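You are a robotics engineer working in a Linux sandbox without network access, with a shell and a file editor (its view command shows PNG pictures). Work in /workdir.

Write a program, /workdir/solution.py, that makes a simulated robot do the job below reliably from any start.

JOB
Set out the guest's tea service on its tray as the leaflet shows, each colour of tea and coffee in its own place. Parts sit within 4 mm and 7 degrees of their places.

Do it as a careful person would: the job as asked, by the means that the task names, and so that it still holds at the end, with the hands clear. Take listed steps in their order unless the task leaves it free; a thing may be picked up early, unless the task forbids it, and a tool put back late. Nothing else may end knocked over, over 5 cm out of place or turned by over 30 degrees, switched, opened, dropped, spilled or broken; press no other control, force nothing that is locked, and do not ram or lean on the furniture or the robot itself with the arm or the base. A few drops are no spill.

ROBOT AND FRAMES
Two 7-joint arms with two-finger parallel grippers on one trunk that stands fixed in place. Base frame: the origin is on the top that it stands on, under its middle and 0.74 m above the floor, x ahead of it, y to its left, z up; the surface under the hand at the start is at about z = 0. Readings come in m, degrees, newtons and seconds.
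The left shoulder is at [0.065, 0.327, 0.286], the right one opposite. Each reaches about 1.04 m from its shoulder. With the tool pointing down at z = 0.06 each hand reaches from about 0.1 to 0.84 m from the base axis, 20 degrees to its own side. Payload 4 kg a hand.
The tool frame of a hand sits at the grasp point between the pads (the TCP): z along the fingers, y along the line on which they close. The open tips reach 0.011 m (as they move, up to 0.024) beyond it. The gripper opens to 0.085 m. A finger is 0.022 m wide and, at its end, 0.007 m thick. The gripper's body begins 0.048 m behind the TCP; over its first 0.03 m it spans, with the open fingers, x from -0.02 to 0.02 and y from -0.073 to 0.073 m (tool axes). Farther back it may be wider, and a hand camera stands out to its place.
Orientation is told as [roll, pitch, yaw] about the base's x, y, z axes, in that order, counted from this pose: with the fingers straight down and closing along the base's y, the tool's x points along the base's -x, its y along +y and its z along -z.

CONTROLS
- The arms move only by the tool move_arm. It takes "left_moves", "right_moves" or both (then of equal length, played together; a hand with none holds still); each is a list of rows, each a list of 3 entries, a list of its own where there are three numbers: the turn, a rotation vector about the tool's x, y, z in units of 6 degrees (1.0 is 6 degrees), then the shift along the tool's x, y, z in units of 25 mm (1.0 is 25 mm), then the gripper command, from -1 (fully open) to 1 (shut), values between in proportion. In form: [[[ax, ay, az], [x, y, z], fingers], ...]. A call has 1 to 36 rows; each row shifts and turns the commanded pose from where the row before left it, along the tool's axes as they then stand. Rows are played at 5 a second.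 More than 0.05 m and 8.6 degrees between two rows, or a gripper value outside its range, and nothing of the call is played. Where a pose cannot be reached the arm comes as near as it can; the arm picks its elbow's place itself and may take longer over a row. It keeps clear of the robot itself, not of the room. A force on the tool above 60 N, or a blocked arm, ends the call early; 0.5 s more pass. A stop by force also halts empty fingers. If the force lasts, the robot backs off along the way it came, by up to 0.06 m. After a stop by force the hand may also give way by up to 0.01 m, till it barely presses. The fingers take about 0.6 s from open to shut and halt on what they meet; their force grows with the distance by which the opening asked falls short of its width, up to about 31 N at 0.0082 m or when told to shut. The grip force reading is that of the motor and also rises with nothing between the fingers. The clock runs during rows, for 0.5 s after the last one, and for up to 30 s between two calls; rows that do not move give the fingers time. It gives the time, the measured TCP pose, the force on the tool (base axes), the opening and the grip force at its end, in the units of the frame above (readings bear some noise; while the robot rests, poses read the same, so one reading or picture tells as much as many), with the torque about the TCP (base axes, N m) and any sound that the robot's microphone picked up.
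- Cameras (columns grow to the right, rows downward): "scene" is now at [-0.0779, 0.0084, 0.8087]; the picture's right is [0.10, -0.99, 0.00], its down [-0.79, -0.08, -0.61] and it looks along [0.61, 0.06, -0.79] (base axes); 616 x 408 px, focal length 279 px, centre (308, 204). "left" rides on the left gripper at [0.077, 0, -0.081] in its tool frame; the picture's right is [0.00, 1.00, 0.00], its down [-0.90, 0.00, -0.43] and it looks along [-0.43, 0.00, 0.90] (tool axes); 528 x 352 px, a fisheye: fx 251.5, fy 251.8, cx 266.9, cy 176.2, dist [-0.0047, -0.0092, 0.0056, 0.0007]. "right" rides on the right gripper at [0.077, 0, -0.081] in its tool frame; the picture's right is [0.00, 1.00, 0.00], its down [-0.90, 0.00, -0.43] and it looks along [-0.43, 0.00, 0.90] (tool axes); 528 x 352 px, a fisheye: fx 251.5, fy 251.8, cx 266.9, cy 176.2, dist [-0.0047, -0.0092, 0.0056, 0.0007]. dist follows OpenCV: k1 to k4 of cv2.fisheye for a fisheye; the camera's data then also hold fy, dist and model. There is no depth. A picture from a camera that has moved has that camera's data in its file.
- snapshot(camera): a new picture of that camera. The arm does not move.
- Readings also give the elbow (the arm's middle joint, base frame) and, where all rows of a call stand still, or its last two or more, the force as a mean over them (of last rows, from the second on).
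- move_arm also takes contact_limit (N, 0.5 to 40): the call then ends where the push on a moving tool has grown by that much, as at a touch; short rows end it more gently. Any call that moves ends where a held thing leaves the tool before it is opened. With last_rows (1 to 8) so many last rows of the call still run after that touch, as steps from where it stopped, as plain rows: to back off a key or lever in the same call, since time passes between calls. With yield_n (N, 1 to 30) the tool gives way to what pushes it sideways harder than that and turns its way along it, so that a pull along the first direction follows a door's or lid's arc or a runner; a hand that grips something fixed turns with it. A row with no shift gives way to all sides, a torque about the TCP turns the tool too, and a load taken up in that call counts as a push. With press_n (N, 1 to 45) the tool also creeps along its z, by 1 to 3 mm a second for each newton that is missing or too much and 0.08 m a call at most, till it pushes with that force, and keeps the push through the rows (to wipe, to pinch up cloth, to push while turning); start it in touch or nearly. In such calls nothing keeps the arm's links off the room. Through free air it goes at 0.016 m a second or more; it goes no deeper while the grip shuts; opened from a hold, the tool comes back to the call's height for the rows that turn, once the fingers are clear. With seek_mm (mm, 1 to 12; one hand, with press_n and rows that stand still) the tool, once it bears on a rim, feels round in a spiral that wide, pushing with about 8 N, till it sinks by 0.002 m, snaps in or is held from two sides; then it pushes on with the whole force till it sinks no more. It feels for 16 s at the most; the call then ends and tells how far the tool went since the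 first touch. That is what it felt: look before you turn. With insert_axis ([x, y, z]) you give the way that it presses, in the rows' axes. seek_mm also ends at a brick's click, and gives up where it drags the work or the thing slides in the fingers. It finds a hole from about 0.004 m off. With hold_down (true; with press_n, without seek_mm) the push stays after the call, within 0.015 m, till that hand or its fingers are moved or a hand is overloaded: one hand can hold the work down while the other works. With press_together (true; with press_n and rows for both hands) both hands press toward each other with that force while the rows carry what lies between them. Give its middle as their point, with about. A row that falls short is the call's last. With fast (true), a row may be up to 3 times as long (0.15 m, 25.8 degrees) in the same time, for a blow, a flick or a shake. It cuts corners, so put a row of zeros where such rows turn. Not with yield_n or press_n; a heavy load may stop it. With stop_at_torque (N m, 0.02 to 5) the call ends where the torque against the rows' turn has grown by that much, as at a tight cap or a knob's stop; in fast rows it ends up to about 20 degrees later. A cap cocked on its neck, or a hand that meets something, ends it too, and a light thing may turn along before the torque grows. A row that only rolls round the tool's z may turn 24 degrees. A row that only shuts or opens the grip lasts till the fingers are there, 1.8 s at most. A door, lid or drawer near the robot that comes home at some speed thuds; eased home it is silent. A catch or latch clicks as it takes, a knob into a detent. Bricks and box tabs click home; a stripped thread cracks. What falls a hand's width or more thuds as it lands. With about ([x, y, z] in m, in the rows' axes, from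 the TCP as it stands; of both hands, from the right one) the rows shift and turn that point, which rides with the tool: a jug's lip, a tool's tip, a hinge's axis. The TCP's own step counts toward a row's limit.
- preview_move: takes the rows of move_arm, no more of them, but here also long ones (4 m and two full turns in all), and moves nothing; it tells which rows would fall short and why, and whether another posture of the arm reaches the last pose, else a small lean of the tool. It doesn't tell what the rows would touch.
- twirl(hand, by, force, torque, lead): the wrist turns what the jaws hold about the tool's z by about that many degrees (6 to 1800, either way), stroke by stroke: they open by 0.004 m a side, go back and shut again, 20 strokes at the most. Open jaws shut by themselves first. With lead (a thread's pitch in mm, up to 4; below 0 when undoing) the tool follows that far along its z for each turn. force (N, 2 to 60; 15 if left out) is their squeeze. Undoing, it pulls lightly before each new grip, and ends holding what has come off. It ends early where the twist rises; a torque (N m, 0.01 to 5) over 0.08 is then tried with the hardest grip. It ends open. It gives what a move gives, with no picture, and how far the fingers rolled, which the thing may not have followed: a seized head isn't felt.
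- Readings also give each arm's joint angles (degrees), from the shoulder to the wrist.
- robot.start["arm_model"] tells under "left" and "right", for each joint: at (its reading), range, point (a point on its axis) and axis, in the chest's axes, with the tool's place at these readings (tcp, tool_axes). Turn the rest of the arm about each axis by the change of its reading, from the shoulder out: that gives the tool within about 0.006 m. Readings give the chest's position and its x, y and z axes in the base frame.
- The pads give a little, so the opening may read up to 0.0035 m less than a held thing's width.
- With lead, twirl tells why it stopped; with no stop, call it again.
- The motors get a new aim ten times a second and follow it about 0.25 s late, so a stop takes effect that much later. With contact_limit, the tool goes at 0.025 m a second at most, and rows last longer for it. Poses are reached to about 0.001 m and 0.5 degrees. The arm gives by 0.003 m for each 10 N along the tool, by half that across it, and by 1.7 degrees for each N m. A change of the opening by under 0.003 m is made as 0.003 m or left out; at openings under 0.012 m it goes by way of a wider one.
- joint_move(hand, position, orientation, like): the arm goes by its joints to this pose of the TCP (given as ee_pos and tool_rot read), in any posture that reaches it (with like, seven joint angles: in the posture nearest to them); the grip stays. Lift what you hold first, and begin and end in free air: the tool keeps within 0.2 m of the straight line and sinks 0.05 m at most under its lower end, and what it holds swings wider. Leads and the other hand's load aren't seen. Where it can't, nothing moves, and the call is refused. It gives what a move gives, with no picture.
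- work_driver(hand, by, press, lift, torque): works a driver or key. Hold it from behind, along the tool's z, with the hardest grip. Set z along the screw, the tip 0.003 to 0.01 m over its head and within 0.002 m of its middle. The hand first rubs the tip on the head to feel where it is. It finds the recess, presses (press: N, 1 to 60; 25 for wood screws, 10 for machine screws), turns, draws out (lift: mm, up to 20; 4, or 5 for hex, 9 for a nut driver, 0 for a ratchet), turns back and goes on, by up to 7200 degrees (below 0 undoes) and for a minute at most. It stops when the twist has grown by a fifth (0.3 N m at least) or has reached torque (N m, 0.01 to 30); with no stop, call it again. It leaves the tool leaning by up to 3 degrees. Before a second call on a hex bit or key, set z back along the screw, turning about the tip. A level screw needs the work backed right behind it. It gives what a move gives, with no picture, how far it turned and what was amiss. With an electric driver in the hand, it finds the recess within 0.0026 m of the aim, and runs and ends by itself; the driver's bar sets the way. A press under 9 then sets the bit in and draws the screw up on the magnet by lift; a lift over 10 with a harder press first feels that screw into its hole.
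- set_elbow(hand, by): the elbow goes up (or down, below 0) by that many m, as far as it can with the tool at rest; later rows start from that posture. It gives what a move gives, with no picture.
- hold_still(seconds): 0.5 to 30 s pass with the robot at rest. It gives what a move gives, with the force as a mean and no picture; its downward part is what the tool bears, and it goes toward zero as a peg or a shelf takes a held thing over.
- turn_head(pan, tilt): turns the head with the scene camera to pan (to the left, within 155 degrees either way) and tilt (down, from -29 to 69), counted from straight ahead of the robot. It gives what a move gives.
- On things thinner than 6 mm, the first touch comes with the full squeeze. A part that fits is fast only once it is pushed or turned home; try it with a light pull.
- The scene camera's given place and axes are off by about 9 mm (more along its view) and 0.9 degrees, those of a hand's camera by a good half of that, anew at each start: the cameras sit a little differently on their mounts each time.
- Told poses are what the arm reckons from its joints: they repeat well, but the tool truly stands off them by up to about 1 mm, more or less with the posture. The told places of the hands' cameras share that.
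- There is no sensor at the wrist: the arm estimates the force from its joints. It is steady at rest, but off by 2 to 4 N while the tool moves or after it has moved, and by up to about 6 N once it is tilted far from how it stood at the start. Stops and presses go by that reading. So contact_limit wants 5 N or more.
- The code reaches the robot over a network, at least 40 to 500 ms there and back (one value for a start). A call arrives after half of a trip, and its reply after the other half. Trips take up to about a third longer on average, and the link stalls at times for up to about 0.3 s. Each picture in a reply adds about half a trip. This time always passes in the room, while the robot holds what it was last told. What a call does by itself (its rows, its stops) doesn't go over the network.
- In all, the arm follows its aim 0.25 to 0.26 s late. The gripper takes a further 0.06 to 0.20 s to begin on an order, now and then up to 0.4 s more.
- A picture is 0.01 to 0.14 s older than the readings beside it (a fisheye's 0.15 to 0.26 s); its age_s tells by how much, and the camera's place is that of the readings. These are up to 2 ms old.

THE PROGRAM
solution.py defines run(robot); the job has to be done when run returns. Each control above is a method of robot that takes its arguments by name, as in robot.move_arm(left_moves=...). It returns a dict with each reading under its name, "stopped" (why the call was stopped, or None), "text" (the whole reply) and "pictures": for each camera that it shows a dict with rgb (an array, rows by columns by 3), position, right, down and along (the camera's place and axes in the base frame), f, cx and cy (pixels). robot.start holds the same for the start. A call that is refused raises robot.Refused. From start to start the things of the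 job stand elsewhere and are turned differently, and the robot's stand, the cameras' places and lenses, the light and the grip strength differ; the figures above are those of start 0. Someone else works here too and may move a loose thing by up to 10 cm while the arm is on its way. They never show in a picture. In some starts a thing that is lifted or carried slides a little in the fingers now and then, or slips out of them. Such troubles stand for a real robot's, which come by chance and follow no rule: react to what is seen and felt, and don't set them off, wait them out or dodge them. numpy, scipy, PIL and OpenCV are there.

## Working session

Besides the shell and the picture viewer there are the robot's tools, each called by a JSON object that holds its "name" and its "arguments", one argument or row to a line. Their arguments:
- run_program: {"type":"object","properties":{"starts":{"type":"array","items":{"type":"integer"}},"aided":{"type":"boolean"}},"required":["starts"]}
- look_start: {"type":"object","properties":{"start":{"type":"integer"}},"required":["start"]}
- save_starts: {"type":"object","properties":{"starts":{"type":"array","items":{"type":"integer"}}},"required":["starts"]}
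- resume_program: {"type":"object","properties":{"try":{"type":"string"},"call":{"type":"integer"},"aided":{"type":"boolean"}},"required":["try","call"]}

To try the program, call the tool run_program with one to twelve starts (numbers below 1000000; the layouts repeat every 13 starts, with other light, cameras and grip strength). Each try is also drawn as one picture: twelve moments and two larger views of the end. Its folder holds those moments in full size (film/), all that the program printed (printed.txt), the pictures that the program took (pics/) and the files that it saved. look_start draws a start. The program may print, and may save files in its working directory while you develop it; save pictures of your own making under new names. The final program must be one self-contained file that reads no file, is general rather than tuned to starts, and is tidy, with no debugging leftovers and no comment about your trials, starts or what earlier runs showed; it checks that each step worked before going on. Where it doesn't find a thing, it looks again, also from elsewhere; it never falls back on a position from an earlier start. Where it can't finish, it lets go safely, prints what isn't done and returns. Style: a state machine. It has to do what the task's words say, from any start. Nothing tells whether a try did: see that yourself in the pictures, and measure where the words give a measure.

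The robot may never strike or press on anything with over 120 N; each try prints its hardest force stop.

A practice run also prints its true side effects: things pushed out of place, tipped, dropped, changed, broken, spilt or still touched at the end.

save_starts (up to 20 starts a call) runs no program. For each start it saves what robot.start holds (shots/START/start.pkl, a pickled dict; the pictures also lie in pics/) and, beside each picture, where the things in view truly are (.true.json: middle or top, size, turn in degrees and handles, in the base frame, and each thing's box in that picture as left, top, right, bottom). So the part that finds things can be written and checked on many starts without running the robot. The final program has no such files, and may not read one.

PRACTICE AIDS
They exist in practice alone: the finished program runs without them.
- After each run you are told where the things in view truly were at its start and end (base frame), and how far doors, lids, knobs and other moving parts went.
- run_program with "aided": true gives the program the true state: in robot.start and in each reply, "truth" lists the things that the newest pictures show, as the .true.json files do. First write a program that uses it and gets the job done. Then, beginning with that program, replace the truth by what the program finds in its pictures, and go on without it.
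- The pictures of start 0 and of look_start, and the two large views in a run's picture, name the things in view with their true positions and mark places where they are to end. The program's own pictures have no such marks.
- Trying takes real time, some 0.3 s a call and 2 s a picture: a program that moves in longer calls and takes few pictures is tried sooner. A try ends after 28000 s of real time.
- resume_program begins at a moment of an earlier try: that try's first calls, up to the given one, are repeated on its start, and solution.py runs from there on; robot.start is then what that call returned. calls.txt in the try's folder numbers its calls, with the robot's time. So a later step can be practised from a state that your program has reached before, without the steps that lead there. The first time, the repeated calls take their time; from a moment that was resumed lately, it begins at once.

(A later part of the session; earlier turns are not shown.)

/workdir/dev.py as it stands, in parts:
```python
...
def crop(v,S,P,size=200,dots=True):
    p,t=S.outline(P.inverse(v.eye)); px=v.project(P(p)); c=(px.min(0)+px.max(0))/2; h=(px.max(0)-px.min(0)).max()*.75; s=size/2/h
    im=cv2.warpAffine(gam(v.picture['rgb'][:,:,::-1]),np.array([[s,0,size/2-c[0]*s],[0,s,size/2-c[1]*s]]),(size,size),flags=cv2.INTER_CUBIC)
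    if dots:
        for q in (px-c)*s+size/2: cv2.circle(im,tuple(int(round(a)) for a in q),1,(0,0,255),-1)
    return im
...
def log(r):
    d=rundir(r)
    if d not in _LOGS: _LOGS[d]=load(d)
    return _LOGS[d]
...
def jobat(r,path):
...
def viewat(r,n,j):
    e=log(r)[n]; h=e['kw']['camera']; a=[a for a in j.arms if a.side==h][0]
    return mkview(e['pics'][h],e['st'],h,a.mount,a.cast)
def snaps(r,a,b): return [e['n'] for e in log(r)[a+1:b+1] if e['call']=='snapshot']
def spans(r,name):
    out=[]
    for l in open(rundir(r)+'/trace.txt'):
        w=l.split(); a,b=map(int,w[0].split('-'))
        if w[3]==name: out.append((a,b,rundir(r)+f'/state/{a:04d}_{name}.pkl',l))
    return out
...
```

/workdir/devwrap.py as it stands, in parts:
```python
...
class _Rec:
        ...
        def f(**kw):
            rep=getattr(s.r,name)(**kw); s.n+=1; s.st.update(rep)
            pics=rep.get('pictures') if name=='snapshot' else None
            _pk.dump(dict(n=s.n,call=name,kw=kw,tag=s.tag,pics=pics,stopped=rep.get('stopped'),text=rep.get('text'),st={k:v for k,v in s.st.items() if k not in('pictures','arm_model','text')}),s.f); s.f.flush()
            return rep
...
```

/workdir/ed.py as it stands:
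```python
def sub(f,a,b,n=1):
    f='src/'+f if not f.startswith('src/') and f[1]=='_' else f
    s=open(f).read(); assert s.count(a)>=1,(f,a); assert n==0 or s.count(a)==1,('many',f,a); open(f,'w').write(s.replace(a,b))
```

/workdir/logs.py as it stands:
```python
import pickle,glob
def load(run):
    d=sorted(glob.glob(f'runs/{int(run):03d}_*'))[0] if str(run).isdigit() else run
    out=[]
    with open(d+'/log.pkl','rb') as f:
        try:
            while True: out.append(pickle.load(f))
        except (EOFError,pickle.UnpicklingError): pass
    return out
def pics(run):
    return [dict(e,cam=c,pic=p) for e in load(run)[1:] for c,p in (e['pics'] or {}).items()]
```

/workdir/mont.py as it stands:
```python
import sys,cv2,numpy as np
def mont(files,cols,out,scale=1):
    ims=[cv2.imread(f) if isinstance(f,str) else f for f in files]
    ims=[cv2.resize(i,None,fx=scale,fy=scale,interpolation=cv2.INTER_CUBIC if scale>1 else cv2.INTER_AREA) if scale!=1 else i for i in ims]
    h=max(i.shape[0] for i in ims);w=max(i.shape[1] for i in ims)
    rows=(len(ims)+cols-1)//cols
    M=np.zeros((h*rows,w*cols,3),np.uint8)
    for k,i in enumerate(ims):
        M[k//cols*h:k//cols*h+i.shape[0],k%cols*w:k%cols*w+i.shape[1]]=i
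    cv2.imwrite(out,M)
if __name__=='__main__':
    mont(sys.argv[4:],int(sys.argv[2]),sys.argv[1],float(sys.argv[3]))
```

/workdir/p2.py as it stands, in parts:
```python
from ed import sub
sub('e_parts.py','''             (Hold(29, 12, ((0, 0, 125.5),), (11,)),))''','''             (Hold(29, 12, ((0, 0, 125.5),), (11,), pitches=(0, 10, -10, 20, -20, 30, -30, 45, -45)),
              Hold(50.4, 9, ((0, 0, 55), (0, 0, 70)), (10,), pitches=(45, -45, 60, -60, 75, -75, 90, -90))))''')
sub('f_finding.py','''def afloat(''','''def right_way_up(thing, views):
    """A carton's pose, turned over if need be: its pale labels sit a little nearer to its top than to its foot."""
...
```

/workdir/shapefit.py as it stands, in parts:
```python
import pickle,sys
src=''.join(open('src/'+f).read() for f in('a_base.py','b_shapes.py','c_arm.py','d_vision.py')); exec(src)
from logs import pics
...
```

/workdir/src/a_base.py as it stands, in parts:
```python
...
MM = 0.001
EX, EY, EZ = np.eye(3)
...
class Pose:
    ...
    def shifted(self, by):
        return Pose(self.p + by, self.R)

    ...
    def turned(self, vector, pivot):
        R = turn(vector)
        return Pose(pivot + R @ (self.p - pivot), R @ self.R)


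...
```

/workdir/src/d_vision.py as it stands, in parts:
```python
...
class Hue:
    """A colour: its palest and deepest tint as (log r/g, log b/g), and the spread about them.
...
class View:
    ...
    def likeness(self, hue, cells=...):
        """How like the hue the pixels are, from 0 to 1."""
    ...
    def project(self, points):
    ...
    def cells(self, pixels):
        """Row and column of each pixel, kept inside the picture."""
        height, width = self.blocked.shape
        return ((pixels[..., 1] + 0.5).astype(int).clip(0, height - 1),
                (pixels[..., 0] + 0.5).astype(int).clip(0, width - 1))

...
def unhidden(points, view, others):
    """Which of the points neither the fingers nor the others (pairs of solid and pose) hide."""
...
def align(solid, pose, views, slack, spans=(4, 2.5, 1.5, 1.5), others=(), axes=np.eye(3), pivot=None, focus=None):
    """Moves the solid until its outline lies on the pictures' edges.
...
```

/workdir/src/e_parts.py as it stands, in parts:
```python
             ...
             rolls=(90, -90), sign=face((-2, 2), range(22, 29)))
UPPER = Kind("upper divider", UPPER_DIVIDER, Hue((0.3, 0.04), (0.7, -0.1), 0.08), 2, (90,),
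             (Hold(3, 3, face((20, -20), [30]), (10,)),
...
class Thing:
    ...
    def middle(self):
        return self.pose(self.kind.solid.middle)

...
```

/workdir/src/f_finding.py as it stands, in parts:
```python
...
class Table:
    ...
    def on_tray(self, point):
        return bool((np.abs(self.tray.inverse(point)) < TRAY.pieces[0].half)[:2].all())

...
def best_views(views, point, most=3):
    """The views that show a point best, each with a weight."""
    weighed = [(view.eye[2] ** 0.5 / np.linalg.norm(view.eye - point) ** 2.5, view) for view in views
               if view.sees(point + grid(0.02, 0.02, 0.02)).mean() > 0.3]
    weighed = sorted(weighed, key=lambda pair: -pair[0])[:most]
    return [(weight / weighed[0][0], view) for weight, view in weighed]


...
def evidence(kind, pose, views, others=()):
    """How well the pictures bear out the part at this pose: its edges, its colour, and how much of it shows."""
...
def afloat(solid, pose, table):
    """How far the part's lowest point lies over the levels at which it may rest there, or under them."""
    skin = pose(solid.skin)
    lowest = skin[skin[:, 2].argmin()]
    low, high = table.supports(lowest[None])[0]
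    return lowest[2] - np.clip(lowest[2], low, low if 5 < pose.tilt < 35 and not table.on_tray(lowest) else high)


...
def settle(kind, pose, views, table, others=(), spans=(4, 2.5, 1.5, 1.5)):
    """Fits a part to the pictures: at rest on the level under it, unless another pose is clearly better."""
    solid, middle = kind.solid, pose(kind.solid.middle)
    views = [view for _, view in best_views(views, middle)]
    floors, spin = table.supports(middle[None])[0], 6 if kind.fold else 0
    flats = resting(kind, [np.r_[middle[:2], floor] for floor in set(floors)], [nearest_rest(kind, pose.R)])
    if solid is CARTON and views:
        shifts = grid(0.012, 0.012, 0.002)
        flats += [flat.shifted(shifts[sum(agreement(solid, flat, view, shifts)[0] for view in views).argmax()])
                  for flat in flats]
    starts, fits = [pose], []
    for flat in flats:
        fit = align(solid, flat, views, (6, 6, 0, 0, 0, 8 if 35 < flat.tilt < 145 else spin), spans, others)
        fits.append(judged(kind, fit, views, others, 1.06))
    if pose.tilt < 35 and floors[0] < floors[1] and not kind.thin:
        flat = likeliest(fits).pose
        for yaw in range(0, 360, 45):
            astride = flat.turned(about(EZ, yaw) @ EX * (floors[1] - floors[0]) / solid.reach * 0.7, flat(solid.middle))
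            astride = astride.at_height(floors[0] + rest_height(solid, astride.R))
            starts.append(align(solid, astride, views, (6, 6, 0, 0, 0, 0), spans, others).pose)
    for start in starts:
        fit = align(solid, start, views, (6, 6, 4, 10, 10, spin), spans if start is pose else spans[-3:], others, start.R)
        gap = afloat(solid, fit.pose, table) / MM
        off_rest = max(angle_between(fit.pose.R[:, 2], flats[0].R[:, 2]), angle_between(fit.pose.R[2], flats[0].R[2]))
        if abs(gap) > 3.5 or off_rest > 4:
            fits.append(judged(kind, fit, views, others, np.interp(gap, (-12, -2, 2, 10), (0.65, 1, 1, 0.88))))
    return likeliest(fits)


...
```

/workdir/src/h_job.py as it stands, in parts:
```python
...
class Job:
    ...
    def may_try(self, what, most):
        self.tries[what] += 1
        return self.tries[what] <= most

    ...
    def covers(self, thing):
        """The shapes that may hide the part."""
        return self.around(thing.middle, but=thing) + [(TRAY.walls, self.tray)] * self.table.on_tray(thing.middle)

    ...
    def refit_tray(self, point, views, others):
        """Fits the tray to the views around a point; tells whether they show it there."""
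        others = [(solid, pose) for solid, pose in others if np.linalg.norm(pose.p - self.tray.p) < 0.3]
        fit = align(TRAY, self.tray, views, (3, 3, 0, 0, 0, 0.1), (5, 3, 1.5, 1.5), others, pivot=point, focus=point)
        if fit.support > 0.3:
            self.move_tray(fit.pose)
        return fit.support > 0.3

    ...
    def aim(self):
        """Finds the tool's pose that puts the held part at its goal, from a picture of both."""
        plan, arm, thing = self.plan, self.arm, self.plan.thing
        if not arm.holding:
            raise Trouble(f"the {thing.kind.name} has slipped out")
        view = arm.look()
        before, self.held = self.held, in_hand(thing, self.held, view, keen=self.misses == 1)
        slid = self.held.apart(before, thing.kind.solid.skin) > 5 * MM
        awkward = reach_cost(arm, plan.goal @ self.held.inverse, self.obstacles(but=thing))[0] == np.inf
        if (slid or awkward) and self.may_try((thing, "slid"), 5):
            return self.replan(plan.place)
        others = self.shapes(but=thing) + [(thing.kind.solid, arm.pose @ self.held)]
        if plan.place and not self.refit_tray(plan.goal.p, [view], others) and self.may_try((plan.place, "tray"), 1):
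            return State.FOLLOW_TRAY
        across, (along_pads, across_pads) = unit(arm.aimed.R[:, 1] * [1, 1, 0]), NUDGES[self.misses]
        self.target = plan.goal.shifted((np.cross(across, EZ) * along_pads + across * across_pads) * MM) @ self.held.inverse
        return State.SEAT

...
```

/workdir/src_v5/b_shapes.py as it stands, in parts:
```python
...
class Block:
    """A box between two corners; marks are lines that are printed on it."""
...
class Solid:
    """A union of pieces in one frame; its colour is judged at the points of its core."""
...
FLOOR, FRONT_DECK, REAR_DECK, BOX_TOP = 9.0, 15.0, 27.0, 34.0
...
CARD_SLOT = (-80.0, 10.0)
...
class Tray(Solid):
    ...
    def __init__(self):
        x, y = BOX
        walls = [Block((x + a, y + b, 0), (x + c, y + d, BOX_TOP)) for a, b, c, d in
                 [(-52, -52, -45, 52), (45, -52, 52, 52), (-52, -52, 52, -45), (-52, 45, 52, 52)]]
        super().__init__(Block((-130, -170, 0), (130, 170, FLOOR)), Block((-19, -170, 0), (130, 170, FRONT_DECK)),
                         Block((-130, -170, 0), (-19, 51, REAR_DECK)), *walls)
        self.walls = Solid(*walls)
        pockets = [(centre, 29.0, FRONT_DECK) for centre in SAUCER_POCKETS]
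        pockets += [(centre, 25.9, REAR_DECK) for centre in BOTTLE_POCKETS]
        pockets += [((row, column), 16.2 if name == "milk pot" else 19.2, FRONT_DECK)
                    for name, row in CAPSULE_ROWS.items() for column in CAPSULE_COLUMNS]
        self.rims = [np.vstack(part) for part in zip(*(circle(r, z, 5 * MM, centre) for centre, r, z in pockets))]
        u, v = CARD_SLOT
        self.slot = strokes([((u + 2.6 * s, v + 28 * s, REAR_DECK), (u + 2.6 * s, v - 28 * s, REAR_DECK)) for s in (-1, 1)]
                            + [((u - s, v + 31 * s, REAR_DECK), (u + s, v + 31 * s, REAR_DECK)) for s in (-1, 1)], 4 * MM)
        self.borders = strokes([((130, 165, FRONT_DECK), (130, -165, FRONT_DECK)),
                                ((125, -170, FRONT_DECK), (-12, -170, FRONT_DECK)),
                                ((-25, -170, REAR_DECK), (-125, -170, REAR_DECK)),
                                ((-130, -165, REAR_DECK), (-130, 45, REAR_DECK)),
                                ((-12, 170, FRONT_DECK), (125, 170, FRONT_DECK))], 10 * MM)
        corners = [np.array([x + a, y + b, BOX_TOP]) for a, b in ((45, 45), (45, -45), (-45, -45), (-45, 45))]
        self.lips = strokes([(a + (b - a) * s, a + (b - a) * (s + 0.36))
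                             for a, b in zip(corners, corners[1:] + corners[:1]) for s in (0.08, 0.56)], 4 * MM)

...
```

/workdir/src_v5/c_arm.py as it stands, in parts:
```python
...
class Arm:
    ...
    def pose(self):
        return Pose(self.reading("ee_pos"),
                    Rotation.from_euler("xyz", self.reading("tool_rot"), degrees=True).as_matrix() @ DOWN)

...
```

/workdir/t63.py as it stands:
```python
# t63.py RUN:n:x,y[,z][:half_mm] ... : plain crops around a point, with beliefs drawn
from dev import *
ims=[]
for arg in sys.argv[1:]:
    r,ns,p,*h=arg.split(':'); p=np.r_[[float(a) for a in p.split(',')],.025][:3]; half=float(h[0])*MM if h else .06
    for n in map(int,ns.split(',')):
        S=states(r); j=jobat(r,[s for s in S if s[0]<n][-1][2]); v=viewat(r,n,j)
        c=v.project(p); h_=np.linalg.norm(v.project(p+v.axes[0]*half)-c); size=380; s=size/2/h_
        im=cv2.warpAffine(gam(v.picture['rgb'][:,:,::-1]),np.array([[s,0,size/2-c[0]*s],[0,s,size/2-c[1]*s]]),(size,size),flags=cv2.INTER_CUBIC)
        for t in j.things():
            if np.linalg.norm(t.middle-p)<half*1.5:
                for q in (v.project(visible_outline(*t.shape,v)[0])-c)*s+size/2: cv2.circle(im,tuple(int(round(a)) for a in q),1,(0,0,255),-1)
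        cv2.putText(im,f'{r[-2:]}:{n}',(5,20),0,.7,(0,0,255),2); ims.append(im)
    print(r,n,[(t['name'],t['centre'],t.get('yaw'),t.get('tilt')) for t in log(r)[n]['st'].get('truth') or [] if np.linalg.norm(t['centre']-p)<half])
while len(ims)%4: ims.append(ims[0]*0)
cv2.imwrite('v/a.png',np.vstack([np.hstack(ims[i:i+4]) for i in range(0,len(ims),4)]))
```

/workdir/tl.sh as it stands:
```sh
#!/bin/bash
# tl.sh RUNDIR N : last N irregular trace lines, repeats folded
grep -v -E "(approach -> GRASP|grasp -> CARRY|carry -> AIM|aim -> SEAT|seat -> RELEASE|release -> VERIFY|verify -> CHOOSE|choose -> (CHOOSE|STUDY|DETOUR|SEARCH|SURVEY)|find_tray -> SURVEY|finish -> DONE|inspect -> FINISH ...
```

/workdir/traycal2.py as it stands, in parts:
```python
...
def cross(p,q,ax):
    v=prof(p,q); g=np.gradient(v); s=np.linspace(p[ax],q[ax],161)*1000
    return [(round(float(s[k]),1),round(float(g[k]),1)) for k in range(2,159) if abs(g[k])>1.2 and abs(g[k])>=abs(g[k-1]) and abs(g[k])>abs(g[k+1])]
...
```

```bash
cd /workdir && python3 - <<'E'
from ed import sub
sub('f_finding.py','''    for start in starts:
        fit = align(solid, start, views, (6, 6, 4, 10, 10, spin)''','''    if kind.thin and abs(pose.R[2, 1]) < 0.2:
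        edge = np.cross(flats[0].R[:, 1], EZ)
        starts += [flats[0].turned(edge * np.radians(lean), np.r_[middle[:2], floors[0] + 0.01]) for lean in (-6, 6)]
    for start in starts:
        fit = align(solid, start, views, (6, 6, 4, 10, 10, spin)''')
sub('f_finding.py','''[np.r_[middle[:2], floor] for floor in set(floors)]''','''[np.r_[middle[:2], floor] for floor in np.unique(floors)]''')
E
cat t50.py | head -30; cat > t69.py <<'E'
# t69.py RUN:state:n ... : offline measure of the handled part in that state's views
from dev import *
rows=[]
for arg in sys.argv[1:]:
    r,name,n=arg.split(':'); a,b,f,l=[s for s in spans(r,name) if s[0]==int(n)][0]
    j=jobat(r,f); th=j.subject if name=='study' else j.plan.thing
    V=[viewat(r,n,j) for n in snaps(r,a,b)]
    d=lambda f:f"{f.middle.round(4)} y{f.pose.R[:,1].round(2)} z{f.pose.R[:,2].round(2)} m{f.merit:.2f} r{f.rank:.2f}"
    s=settle(th.kind,th.pose,V,j.table,j.covers(th),(8,4,2.5,1.5,1.5))
    print(arg,'from',d(th),'\n   ->',d(s))
    row=[c for w,v in best_views(V,s.middle) for c in (crop(v,s.kind.solid,s.pose,200),)]
    rows.append(np.hstack(row+[row[0]*0]*(3-len(row))))
if len(rows)%2: rows.append(rows[0]*0)
cv2.imwrite('v/a.png',np.vstack([np.hstack(rows[i:i+2]) for i in range(0,len(rows),2)]))
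E
grep -E "verify -> STUDY|study ->" runs/027_start60/trace.txt | cut -c1-80; python3 t69.py 027_start52:verify:245 027_start52:study:246 027_start54:verify:183 027_start54:study:184
```

```text
# t50.py GLOB.. : re-measures every approach/verify/study offline; prints what disagrees with truth (aided) or flips
from dev import *
import dev
from multiprocessing import Pool
def job(r):
    cv2.setNumThreads(1); o=''; n=0; tt=0
    for name in ('approach','verify','study'):
      for a,b,f,l in spans(r,name):
        j=jobat(r,f); th=j.subject if name=='study' else j.plan.thing
        if th.kind.thin: continue
        V=[viewat(r,n,j) for n in snaps(r,a,b)]
        if not V: continue
        T=[]
        for e in log(r)[a:b+1]:
            T=e['st'].get('truth') or T
        t=min([t for t in T if th.kind.name.split()[-1] in t['name']],key=lambda t:np.linalg.norm(th.middle-t['centre']),default=None)
        if t and np.linalg.norm(th.middle-t['centre'])>.03: t=None
        t0=time.time(); old=th.pose; s=j.measure(th,V,1.26 if name=="verify" else 1.12); tt+=time.time()-t0; n+=1
        if s is None:
            if t or 'GRASP' in l: o+=f'  {name} {a} {th.kind.name} None {t and (t["centre"],t["tilt"])}\n'
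        elif (abs(s.pose.tilt-t['tilt'])>6 or np.linalg.norm(s.middle-t['centre'])>.004) if t else angle_between(s.pose.R[:,2],old.R[:,2])>25:
            o+=f'  {name} {a} {th.kind.name} was {old.tilt:.0f} now {s.middle.round(3)} tilt {s.pose.tilt:.0f} m {s.merit:.2f} {t and (t["centre"],t["tilt"])}\n'
    dev._LOGS.clear(); return f'{r} {n} {tt/max(n,1):.1f}s\n'+o
with Pool(2) as p: print(''.join(p.map(job,[os.path.basename(d) for g in sys.argv[1:] for d in sorted(glob.glob('runs/'+g)) if os.path.exists(d+'/log.pkl')],1)))
56-66 t192 cpu14 study -> CHOOSE 
109-119 t339 cpu16 study -> CHOOSE 
142-153 t444 cpu14 study -> CHOOSE 
186-187 t543 cpu0 verify -> STUDY 
187-198 t570 cpu12 study -> CHOOSE 
309-319 t915 cpu17 study -> CHOOSE 
346-357 t1023 cpu16 study -> CHOOSE 
380-392 t1134 cpu14 study -> CHOOSE 
473-484 t1300 cpu17 study -> CHOOSE 
562-573 t1461 cpu16 study -> CHOOSE 
027_start52:verify:245 from [0.4497 0.0744 0.056 ] y[-1. -0.  0.] z[ 0. -1. -0.] m0.66 r1.43 
   -> [0.4472 0.0745 0.056 ] y[-1. -0.  0.] z[ 0. -1. -0.] m0.34 r1.03
027_start52:study:246 from [0.4513 0.0748 0.056 ] y[-1. -0.  0.] z[ 0. -1. -0.] m0.66 r1.43 
   -> [0.45   0.0745 0.0546] y[-0.99 -0.1  -0.03] z[ 0.1  -0.99  0.03] m0.20 r0.62
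027_start54:verify:183 from [0.4506 0.3251 0.056 ] y[ 1. -0.  0.] z[-0. -1.  0.] m0.73 r1.64 
   -> [0.452  0.3247 0.056 ] y[ 1.   -0.01  0.  ] z[-0.01 -1.    0.  ] m0.27 r0.90
027_start54:study:184 from [0.4515 0.3252 0.056 ] y[ 1. -0.  0.] z[-0. -1. -0.] m0.73 r1.64 
   -> [0.4512 0.3246 0.056 ] y[ 1.    0.01 -0.  ] z[ 0.01 -1.   -0.  ] m0.26 r0.88
```

View /workdir/v/a.png

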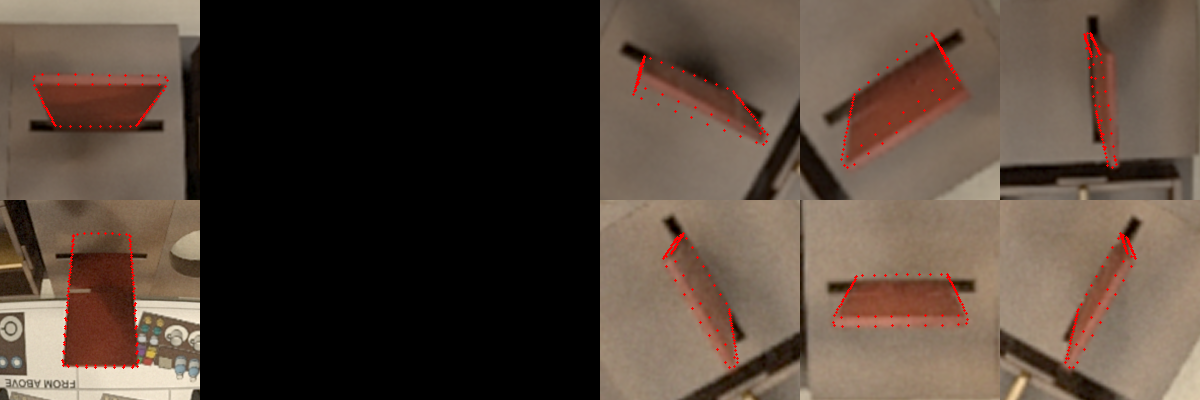

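```bash
cd /workdir && grep -n "TRAY.walls\|self.walls" src/*.py | cut -c1-160; python3 - <<'E'
from ed import sub
sub('b_shapes.py','''        u, v = CARD_SLOT
''','''        u, v = CARD_SLOT
        cheeks = [Block((u + a, v - 31, 0), (u + a + 40, v + 31, REAR_DECK)) for a in (-42.6, 2.6)]
        self.cover = Solid(*walls, *cheeks)
''')
import re
s=open('src/h_job.py').read().replace('TRAY.walls','TRAY.cover'); open('src/h_job.py','w').write(s)
E
python3 t69.py 027_start52:verify:245 027_start52:study:246 027_start54:verify:183 027_start54:study:184 027_start60:verify:186 027_start60:study:187
python3 - <<'E'
from dev import *
r='027_start52'; a,b,f,l=[s for s in spans(r,'study') if s[0]==246][0]
j=jobat(r,f); th=j.subject; V=[viewat(r,n,j) for n in snaps(r,a,b)]; V=[v for _,v in best_views(V,th.middle)]
O=j.covers(th)
for lean in (-6,-3,0,3,6):
    P=th.pose.turned(EY*np.radians(lean),np.r_[th.middle[:2],.0175]); P=P.shifted((j.tray(np.array([*CARD_SLOT,0])*MM)-th.middle)*[1,0,0])
    fit=align(th.kind.solid,P,V,(6,6,4,10,10,6),(2.5,1.5,1.5),O,P.R)
    print(lean,np.round(evidence(th.kind,P,V,O),2),fit.pose(th.kind.solid.middle),fit.pose.R[:,1].round(2),round(fit.support,2),np.round(evidence(th.kind,fit.pose,V,O),2), afloat(th.kind.solid,fit.pose,j.table))
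E
```

```text
src/b_shapes.py:52:        self.walls = strokes([(profile[i], profile[i + 1]) for i in walls], 4 * MM) if walls else None
src/b_shapes.py:65:        if self.walls is None:
src/b_shapes.py:67:        (r, z), (dr, dz) = self.walls[0].T, self.walls[1].T
src/b_shapes.py:182:        self.walls = Solid(*walls)
src/b_shapes.py:210:        seen[~seen] = ~self.walls.hides(points[~seen], eye, slack=0.0)
src/h_job.py:86:        return self.around(thing.middle, but=thing) + [(TRAY.walls, self.tray)] * self.table.on_tray(thing.middle)
src/h_job.py:148:            self.loose += seated(place, self.tray, views, self.around(place.on(self.tray).p) + [(TRAY.walls, self.tray)])
027_start52:verify:245 from [0.4497 0.0744 0.056 ] y[-1. -0.  0.] z[ 0. -1. -0.] m0.66 r1.43 
   -> [0.4472 0.0745 0.056 ] y[-1. -0.  0.] z[ 0. -1. -0.] m0.33 r1.05
027_start52:study:246 from [0.4513 0.0748 0.056 ] y[-1. -0.  0.] z[ 0. -1. -0.] m0.66 r1.43 
   -> [0.4508 0.0745 0.0521] y[-0.99 -0.13 -0.04] z[ 0.13 -0.99  0.02] m0.21 r0.61
027_start54:verify:183 from [0.4506 0.3251 0.056 ] y[ 1. -0.  0.] z[-0. -1.  0.] m0.73 r1.64 
   -> [0.452  0.3247 0.056 ] y[ 1.   -0.01  0.  ] z[-0.01 -1.    0.  ] m0.36 r1.18
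027_start54:study:184 from [0.4515 0.3252 0.056 ] y[ 1. -0.  0.] z[-0. -1. -0.] m0.73 r1.64 
   -> [0.4512 0.3246 0.056 ] y[1. 0. 0.] z[ 0. -1. -0.] m0.27 r0.93
027_start60:verify:186 from [0.4435 0.4614 0.056 ] y[-1.   -0.01 -0.  ] z[ 0.01 -1.    0.  ] m0.79 r1.74 
   -> [0.4473 0.4615 0.056 ] y[-1.   -0.01 -0.  ] z[ 0.01 -1.    0.  ] m0.39 r1.27
027_start60:study:187 from [0.4449 0.4613 0.056 ] y[-1.   -0.01 -0.  ] z[ 0.01 -1.   -0.  ] m0.79 r1.74 
   -> [0.4452 0.4611 0.056 ] y[-1.    0.02 -0.  ] z[-0.02 -1.   -0.  ] m0.41 r0.94
-6 [0.28 0.1  2.38] [0.4464 0.0751 0.0581] [-1.   -0.   -0.07] 0.45 [0.35 0.12 2.6 ] 0.0
-3 [0.36 0.08 2.43] [0.4486 0.0746 0.0578] [-1.   -0.01 -0.05] 0.64 [0.41 0.08 2.6 ] 0.0
0 [0.25 0.11 2.6 ] [0.4518 0.075  0.0461] [-1.   -0.02 -0.01] 0.37 [0.25 0.11 2.23] -0.010147043214075127
3 [0.1  0.11 2.43] [0.453  0.075  0.0513] [-1.    0.03  0.05] 0.31 [0.15 0.11 2.39] -0.005031611002870882
6 [0.11 0.1  2.43] [0.4545 0.0745 0.0545] [-0.99 -0.    0.12] 0.4 [0.22 0.1  2.42] -0.001941398739394834
```

```bash
cd /workdir && python3 - <<'E'
from ed import sub
sub('f_finding.py','''    if kind.thin and abs(pose.R[2, 1]) < 0.2:
        edge = np.cross(flats[0].R[:, 1], EZ)
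        starts += [flats[0].turned(edge * np.radians(lean), np.r_[middle[:2], floors[0] + 0.01]) for lean in (-6, 6)]
''','')
sub('f_finding.py','''    starts, fits = [pose], []
''','''    if kind.thin and abs(pose.R[2, 0]) > 0.95:
        edge, foot = np.cross(flats[0].R[:, 1], EZ), np.r_[middle[:2], floors[0]]
        flats += [flats[0].turned(edge * np.radians(lean), foot) for lean in (-6, -3, 3, 6)]
    starts, fits = [pose], []
''')
E
python3 t69.py 027_start52:verify:245 027_start52:study:246 027_start54:verify:183 027_start54:study:184 027_start60:verify:186 027_start60:study:187
python3 - <<'E'
from dev import *
for r,n in (('027_start52',246),('027_start54',184),('027_start60',187)):
  a,b,f,l=[s for s in spans(r,'study') if s[0]==n][0]
  j=jobat(r,f); th=j.subject; V=[viewat(r,n,j) for n in snaps(r,a,b)]
  s=settle(th.kind,th.pose,V,j.table,j.covers(th),(8,4,2.5,1.5,1.5))
  for v in V:
    c=s.pose(th.kind.solid.core); c=c[unhidden(c,v,j.covers(th))]
    print(r,len(c),np.percentile(v.chroma[v.cells(v.project(c))]-v.cast,[20,50,80],axis=0).round(2).T.tolist(), v.likeness(th.kind.hue,v.cells(v.project(c))).mean().round(2))
E
```

```text
027_start52:verify:245 from [0.4497 0.0744 0.056 ] y[-1. -0.  0.] z[ 0. -1. -0.] m0.66 r1.43 
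   -> [0.4559 0.0736 0.0557] y[-0.99 -0.    0.1 ] z[ 0. -1. -0.] m0.35 r1.22
027_start52:study:246 from [0.4513 0.0748 0.056 ] y[-1. -0.  0.] z[ 0. -1. -0.] m0.66 r1.43 
   -> [0.4485 0.0748 0.0559] y[-1.   -0.01 -0.05] z[ 0.01 -1.   -0.  ] m0.28 r0.95
027_start54:verify:183 from [0.4506 0.3251 0.056 ] y[ 1. -0.  0.] z[-0. -1.  0.] m0.73 r1.64 
   -> [0.452  0.3247 0.056 ] y[ 1.   -0.01  0.  ] z[-0.01 -1.    0.  ] m0.36 r1.18
027_start54:study:184 from [0.4515 0.3252 0.056 ] y[ 1. -0.  0.] z[-0. -1. -0.] m0.73 r1.64 
   -> [0.4512 0.3246 0.056 ] y[1. 0. 0.] z[ 0. -1. -0.] m0.27 r0.93
027_start60:verify:186 from [0.4435 0.4614 0.056 ] y[-1.   -0.01 -0.  ] z[ 0.01 -1.    0.  ] m0.79 r1.74 
   -> [0.4473 0.4615 0.056 ] y[-1.   -0.01 -0.  ] z[ 0.01 -1.    0.  ] m0.39 r1.27
027_start60:study:187 from [0.4449 0.4613 0.056 ] y[-1.   -0.01 -0.  ] z[ 0.01 -1.   -0.  ] m0.79 r1.74 
   -> [0.4456 0.4611 0.0559] y[-1.   -0.03  0.05] z[ 0.03 -1.   -0.  ] m0.53 r1.25
027_start52 38 [[0.47, 0.52, 0.58], [-0.24, -0.22, -0.21]] 0.12
027_start52 38 [[0.59, 0.66, 0.69], [-0.3, -0.28, -0.27]] 0.1
027_start52 38 [[0.75, 0.8, 0.82], [-0.34, -0.32, -0.28]] 0.02
027_start52 38 [[0.77, 0.79, 0.8], [-0.34, -0.32, -0.3]] 0.02
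027_start52 38 [[0.55, 0.58, 0.6], [-0.25, -0.23, -0.21]] 0.16
027_start54 39 [[0.37, 0.43, 0.45], [-0.21, -0.2, -0.18]] 0.08
027_start54 40 [[0.54, 0.6, 0.64], [-0.29, -0.26, -0.22]] 0.1
027_start54 39 [[0.7, 0.73, 0.75], [-0.32, -0.3, -0.28]] 0.04
027_start54 40 [[0.58, 0.63, 0.67], [-0.31, -0.28, -0.26]] 0.07
027_start54 39 [[0.45, 0.48, 0.53], [-0.23, -0.19, -0.17]] 0.14
027_start60 38 [[0.41, 0.44, 0.53], [-0.19, -0.18, -0.17]] 0.17
027_start60 38 [[0.57, 0.64, 0.67], [-0.29, -0.27, -0.25]] 0.1
027_start60 38 [[0.63, 0.69, 0.71], [-0.31, -0.29, -0.26]] 0.08
027_start60 38 [[0.46, 0.47, 0.48], [-0.12, -0.11, -0.1]] 0.54
027_start60 38 [[0.58, 0.63, 0.67], [-0.23, -0.22, -0.19]] 0.27
```

```bash
cd /workdir && python3 - <<'E'
from ed import sub
sub('e_parts.py','Hue((0.3, 0.04), (0.7, -0.1), 0.08)','Hue((0.36, -0.03), (0.78, -0.24), 0.105)')
sub('h_job.py','''        if plan.place and not self.refit_tray(plan.goal.p, [view], others) and self.may_try((plan.place, "tray"), 1):
''','''        if (self.table.on_tray(plan.goal.p) and not self.refit_tray(plan.goal.p, [view], others)
                and self.may_try((plan.place, "tray"), 1)):
''')
E
python3 t69.py 027_start52:verify:245 027_start52:study:246 027_start54:verify:183 027_start54:study:184 027_start60:verify:186 027_start60:study:187 | grep -e '->'
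for s in 56 57; do echo == $s; ./tl.sh 027_start$s 200 | sed 's/[0-9]*-[0-9]* seat -> AIM;/m;/g'; done
```

```text
   -> [0.4559 0.0736 0.0557] y[-0.99 -0.    0.1 ] z[ 0. -1. -0.] m0.65 r1.52
   -> [0.4485 0.0748 0.0559] y[-1.   -0.01 -0.05] z[ 0.01 -1.   -0.  ] m0.46 r1.13
   -> [0.452  0.3247 0.056 ] y[ 1.   -0.01  0.  ] z[-0.01 -1.    0.  ] m0.57 r1.39
   -> [0.4512 0.3246 0.056 ] y[1. 0. 0.] z[ 0. -1. -0.] m0.44 r1.10
   -> [0.4466 0.4615 0.0559] y[-1.   -0.01  0.05] z[ 0.01 -1.    0.  ] m0.68 r1.53
   -> [0.4456 0.4611 0.0559] y[-1.   -0.03  0.05] z[ 0.03 -1.   -0.  ] m0.58 r1.30
== 56
6-38 survey -> CHOOSE [];38-38 choose -> APPROACH lower divider left cost 0.1 at [0.419 0.573 0.025] tilt 0 lean 0,0;48-51 carry -> TROUBLE let go at [0.422 0.566 0.053];53-60 search -> CHOOSE [];60-70 S;70-70 detour -> CHOOSE;70-80 S;80-80 detour -> CHOOSE;80-90 S;90-90 detour -> FINISH;90-90 finish -> CHOOSE;90-90 choose -> APPROACH upper divider left cost 0.2 at [0.48 0.574 0.029] tilt 0 lean 0,0;101-103 carry -> TROUBLE let go at [0.48 0.572 0.053];105-112 search -> CHOOSE [];112-122 S;122-122 choose -> APPROACH upper divider left cost 0.4 at [0.479 0.573 0.029] tilt 0 lean 0,0;143-143 choose -> APPROACH water bottle left cost 0.0 at [0.244 0.028 0.066] tilt 0 lean 0,0;164-164 choose -> APPROACH water bottle left cost 0.0 at [0.51 0.087 0.075] tilt 0 lean 0,0;185-185 choose -> APPROACH welcome card left cost 0.1 at [0.59 0.082 0.052] tilt 0 lean 0,0;195-198 carry -> TROUBLE let go at [0.572 0.114 0.158];200-206 search -> CHOOSE [];206-216 S;216-216 choose -> APPROACH welcome card left cost 0.4 at [0.594 0.084 0.054] tilt 6 lean 6,0;239-239 choose -> INSPECT;
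carry: let go at [0.422 0.566 0.053]
No way was found to move the lower divider.
FAILED lower divider at 90
EVENT lower divider 49-90 FAILED
carry: let go at [0.48  0.572 0.053]
EVENT upper divider 102-143 ok
carry: let go at [0.572 0.114 0.158]
EVENT welcome card 196-239 ok
real s 917 cpu 214 calls 247 clock 756.5
== 57
6-38 survey -> CHOOSE [];38-38 choose -> APPROACH lower divider left cost 0.1 at [0.418 0.572 0.025] tilt 0 lean 0,0;48-51 carry -> TROUBLE let go at [0.435 0.511 0.053];53-60 search -> CHOOSE [];60-70 S;70-70 D;94-105 S;105-105 D;127-128 verify -> STUDY;128-139 S;139-139 D;152-155 seat -> SQUARE_UP;155-157 square_up -> CARRY;160-163 seat -> SQUARE_UP;163-165 square_up -> CARRY;168-171 seat -> SQUARE_UP;171-173 square_up -> CARRY;176-179 seat -> SQUARE_UP;179-181 square_up -> CARRY;184-187 seat -> SQUARE_UP;187-189 square_up -> CARRY;192-195 seat -> SQUARE_UP;195-197 square_up -> CARRY;200-203 seat -> SQUARE_UP;203-205 square_up -> CARRY;208-211 seat -> SQUARE_UP;211-213 square_up -> CARRY;216-219 seat -> SQUARE_UP;219-221 square_up -> CARRY;224-227 seat -> SQUARE_UP;227-229 square_up -> CARRY;232-235 seat -> SQUARE_UP;235-237 square_up -> CARRY;240-243 seat -> SQUARE_UP;243-245 square_up -> CARRY;248-251 seat -> TROUBLE the lower divider does not go in;251-251 recover -> CARRY;261-272 S;272-272 D;286-289 seat -> SQUARE_UP;289-291 square_up -> CARRY;294-297 seat -> SQUARE_UP;297-299 square_up -> CARRY;302-305 seat -> SQUARE_UP;305-307 square_up -> CARRY;310-313 seat -> SQUARE_UP;313-315 square_up -> CARRY;318-321 seat -> SQUARE_UP;321-323 square_up -> CARRY;326-329 seat -> SQUARE_UP;329-331 square_up -> CARRY;334-337 seat -> SQUARE_UP;337-339 square_up -> CARRY;342-345 seat -> SQUARE_UP;345-347 square_up -> CARRY;350-353 seat -> SQUARE_UP;353-355 square_up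 -> CARRY;358-361 seat -> SQUARE_UP;361-363 square_up -> CARRY;366-369 seat -> SQUARE_UP;369-371 square_up -> CARRY;374-377 seat -> SQUARE_UP;377-379 square_up -> CARRY;383-386 seat -> TROUBLE the lower divider does not go in;386-386 recover -> CARRY;396-407 S;407-407 D;428-428 choose -> APPROACH upper divider left cost 0.2 at [0.478 0.572 0.029] tilt 0 lean 0,0;439-442 carry -> TROUBLE let go at [0.459 0.452 0.063];444-451 search -> CHOOSE [];451-461 S;461-461 D;483-483 detour -> CHOOSE;483-498 S;498-498 detour -> CHOOSE;498-508 S;508-508 detour -> FINISH;508-508 finish -> CHOOSE;508-508 choose -> APPROACH water bottle left cost 0.0 at [0.425 0.086 0.075] tilt 0 lean 0,0;528-528 choose -> APPROACH water bottle left cost 0.0 at [0.515 0.098 0.075] tilt 0 lean 0,0;549-549 choose -> APPROACH welcome card left cost 0.1 at [0.589 0.083 0.052] tilt 0 lean 0,0;559-562 carry -> TROUBLE let go at [0.482 0.268 0.157];564-570 search -> CHOOSE ['welcome card'];570-608 survey -> CHOOSE ['welcome card'];608-608 survey -> FINISH ['welcome card'];608-608 finish -> CHOOSE;608-608 choose -> INSPECT;
carry: let go at [0.435 0.511 0.053]
seat: the lower divider does not go in
seat: the lower divider does not go in
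EVENT lower divider 49-428 ok
carry: let go at [0.459 0.452 0.063]
No way was found to move the upper divider.
FAILED upper divider at 508
EVENT upper divider 440-508 FAILED
carry: let go at [0.482 0.268 0.157]
FAILED welcome card at 608
EVENT welcome card 560-608 FAILED
real s 2145 cpu 360 calls 615 clock 1754.4
```

```bash
cd /workdir && python3 t62.py 027_start57 100 160 lower; python3 t62.py 027_start57 260 430 lower | awk '!/ aim /||(++k<3)||$1>400'; python3 - <<'E'
from dev import *
r='027_start57'
for n in (148,152,153,154,155,156,157,160,163,286,289,415,418,421):
    e=log(r)[n]; s=e['st']
    print(n,e['call'],np.round(s['left_ee_pos'],4),s['left_tool_rot'],s['left_opening'],[(t['centre'],t.get('yaw'),t.get('tilt')) for t in s.get('truth') or [] if 'lower' in t['name']])
E
```

```text
105 approach [0.302 0.043 0.001] z[-0.71  0.71 -0.  ] yaw45 | left c35.4 tool z[ 0.5   0.5  -0.71] goal [0.449 0.325 0.056] z[-0.  1.  0.] 
105 choose [0.302 0.043 0.001] z[-0.71  0.71 -0.  ] yaw45 T [0.303, 0.042, 0.002] yaw 45.0 tilt 90
112 grasp [0.304 0.044 0.002] z[-0.71  0.71 -0.  ] yaw45 T [0.303, 0.042, 0.002] yaw 45.0 tilt 90
120 aim held [0.449 0.325 0.085] z[-0.  1.  0.] T [0.45, 0.326, 0.084] yaw 24.0 tilt 90
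123 release held [0.449 0.325 0.057] z[-0.01  1.    0.  ] T [0.45, 0.325, 0.055] yaw 131.0 tilt 90
139 approach [0.45  0.325 0.056] z[-0.01 -1.    0.  ] yaw-170 | left c7.1 tool z[ 0.01  0.71 -0.71] goal [0.458 0.423 0.024] z[0. 0. 1.] PLACE
139 choose [0.45  0.325 0.056] z[-0.01 -1.    0.  ] yaw-170 T [0.45, 0.326, 0.055] yaw -180.0 tilt 90
146 grasp [0.449 0.325 0.056] z[ 0. -1. -0.] yaw163 T [0.45, 0.326, 0.055] yaw -180.0 tilt 90
151 aim held [0.457 0.424 0.059] z[-0. -0.  1.] T [0.458, 0.424, 0.057] yaw -90.0 tilt 179
159 aim held [0.459 0.424 0.062] z[-0. -0.  1.] T [0.459, 0.424, 0.06] yaw -90.0 tilt 179
261 choose [0.449 0.331 0.056] z[ 0.03 -1.    0.  ] yaw-104 T [0.449, 0.323, 0.055] yaw 0.0 tilt 90
272 approach [0.448 0.323 0.056] z[-0.05 -1.    0.  ] yaw-112 | left c8.9 tool z[ 0.04  0.71 -0.71] goal [0.458 0.423 0.024] z[0. 0. 1.] PLACE
272 choose [0.448 0.323 0.056] z[-0.05 -1.    0.  ] yaw-112 T [0.449, 0.323, 0.055] yaw 0.0 tilt 90
279 grasp [0.448 0.323 0.056] z[-0.01 -1.    0.  ] yaw-112 T [0.449, 0.323, 0.055] yaw 0.0 tilt 90
285 aim held [0.457 0.424 0.059] z[ 0. -0.  1.] T [0.457, 0.424, 0.056] yaw 90.0 tilt 179
293 aim held [0.458 0.423 0.06 ] z[-0.   -0.01  1.  ] T [0.458, 0.422, 0.058] yaw 90.0 tilt 180
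391 release held [0.448 0.32  0.056] z[-0.01 -1.   -0.  ] T [0.448, 0.32, 0.056] yaw 88.0 tilt 89
396 choose [0.447 0.322 0.056] z[-0.01 -1.    0.  ] yaw-133 T [0.448, 0.321, 0.055] yaw 80.0 tilt 90
407 approach [0.447 0.321 0.056] z[0.02 1.   0.  ] yaw160 | left c8.7 tool z[-0.01 -0.71 -0.71] goal [0.457 0.423 0.024] z[0. 0. 1.] PLACE
407 choose [0.447 0.321 0.056] z[0.02 1.   0.  ] yaw160 T [0.448, 0.321, 0.055] yaw 80.0 tilt 90
414 grasp [0.449 0.322 0.056] z[ 0.02  1.   -0.  ] yaw-24 T [0.448, 0.321, 0.055] yaw 80.0 tilt 90
419 aim held [0.459 0.423 0.06 ] z[ 0. -0.  1.] T [0.459, 0.422, 0.057] yaw 90.0 tilt 0
423 release held [0.458 0.423 0.027] z[ 0.   -0.01  1.  ] T [0.458, 0.422, 0.024] yaw 90.0 tilt 0
148 snapshot [0.4495 0.3055 0.0667] [-0.3, -45.1, 90.2] 0.0168 [([0.45, 0.326, 0.055], -180.0, 90)]
152 snapshot [0.4572 0.435  0.0789] [-0.2, 45.0, 90.1] 0.0028 [([0.458, 0.424, 0.057], -90.0, 179)]
153 move_arm [0.4581 0.435  0.0788] [-0.2, 45.0, 90.1] 0.0028 [([0.459, 0.424, 0.057], -90.0, 179)]
154 move_arm [0.4579 0.435  0.0706] [-0.2, 45.0, 90.1] 0.0028 [([0.459, 0.424, 0.049], -90.0, 178)]
155 move_arm [0.4587 0.4351 0.0799] [-0.2, 45.0, 90.1] 0.0028 [([0.459, 0.424, 0.058], -90.0, 178)]
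156 move_arm [0.4591 0.3267 0.0878] [0.0, 44.9, 90.2] 0.0028 [([0.459, 0.316, 0.066], -90.0, 178)]
157 move_arm [0.4589 0.3279 0.0635] [0.0, 45.4, 90.2] 0.0028 [([0.459, 0.317, 0.042], -90.0, 180)]
160 snapshot [0.4587 0.435  0.0814] [-0.1, 45.0, 90.1] 0.0028 [([0.459, 0.424, 0.06], -90.0, 179)]
163 move_arm [0.4585 0.4353 0.0794] [0.2, 44.9, 90.3] 0.0028 [([0.459, 0.424, 0.058], -90.0, 179)]
286 snapshot [0.4573 0.4132 0.0786] [-0.2, 45.1, -90.2] 0.0028 [([0.457, 0.424, 0.056], 90.0, 179)]
289 move_arm [0.4583 0.4113 0.0794] [-0.2, 45.1, -90.2] 0.0028 [([0.458, 0.421, 0.057], 90.0, 175)]
415 move_arm [0.4495 0.342  0.068 ] [0.0, -45.1, -90.8] 0.0168 [([0.448, 0.321, 0.055], 80.0, 90)]
418 move_arm [0.4501 0.342  0.0807] [0.1, -45.0, -91.2] 0.0028 [([0.449, 0.32, 0.068], 10.0, 90)]
421 move_arm [0.4576 0.4108 0.0792] [-0.1, 45.1, -90.0] 0.0028 [([0.458, 0.422, 0.057], 90.0, 0)]
```

```bash
cd /workdir && python3 - <<'E'
from dev import *
print(snaps('027_start57',564,572), snaps('027_start56',60,70), snaps('027_start57',483,498))
E
python3 t63.py 027_start57:566,568,570:0.47,0.29,0.06:90 027_start56:62,66,70:0.437,0.573,0.016:80 027_start57:490,494:0.469,0.489,0.016:80
```

```text
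[566, 568, 570] [62, 64, 66, 68, 70] [490, 492, 494, 496, 498]
027_start57 570 [('tea tray', [0.529, 0.315, 0.017], 90.0, 0), ('small water bottle', [0.455, 0.253, 0.073], 152.0, 0), ('welcome card', [0.489, 0.229, 0.066], 86.0, 20)]
027_start56 70 [('lower divider', [0.437, 0.573, 0.016], 90.0, 112), ('upper divider', [0.48, 0.573, 0.029], 90.0, 0)]
027_start57 494 [('lower divider', [0.458, 0.422, 0.024], 90.0, 0), ('upper divider', [0.469, 0.489, 0.016], 0.0, 41)]
```

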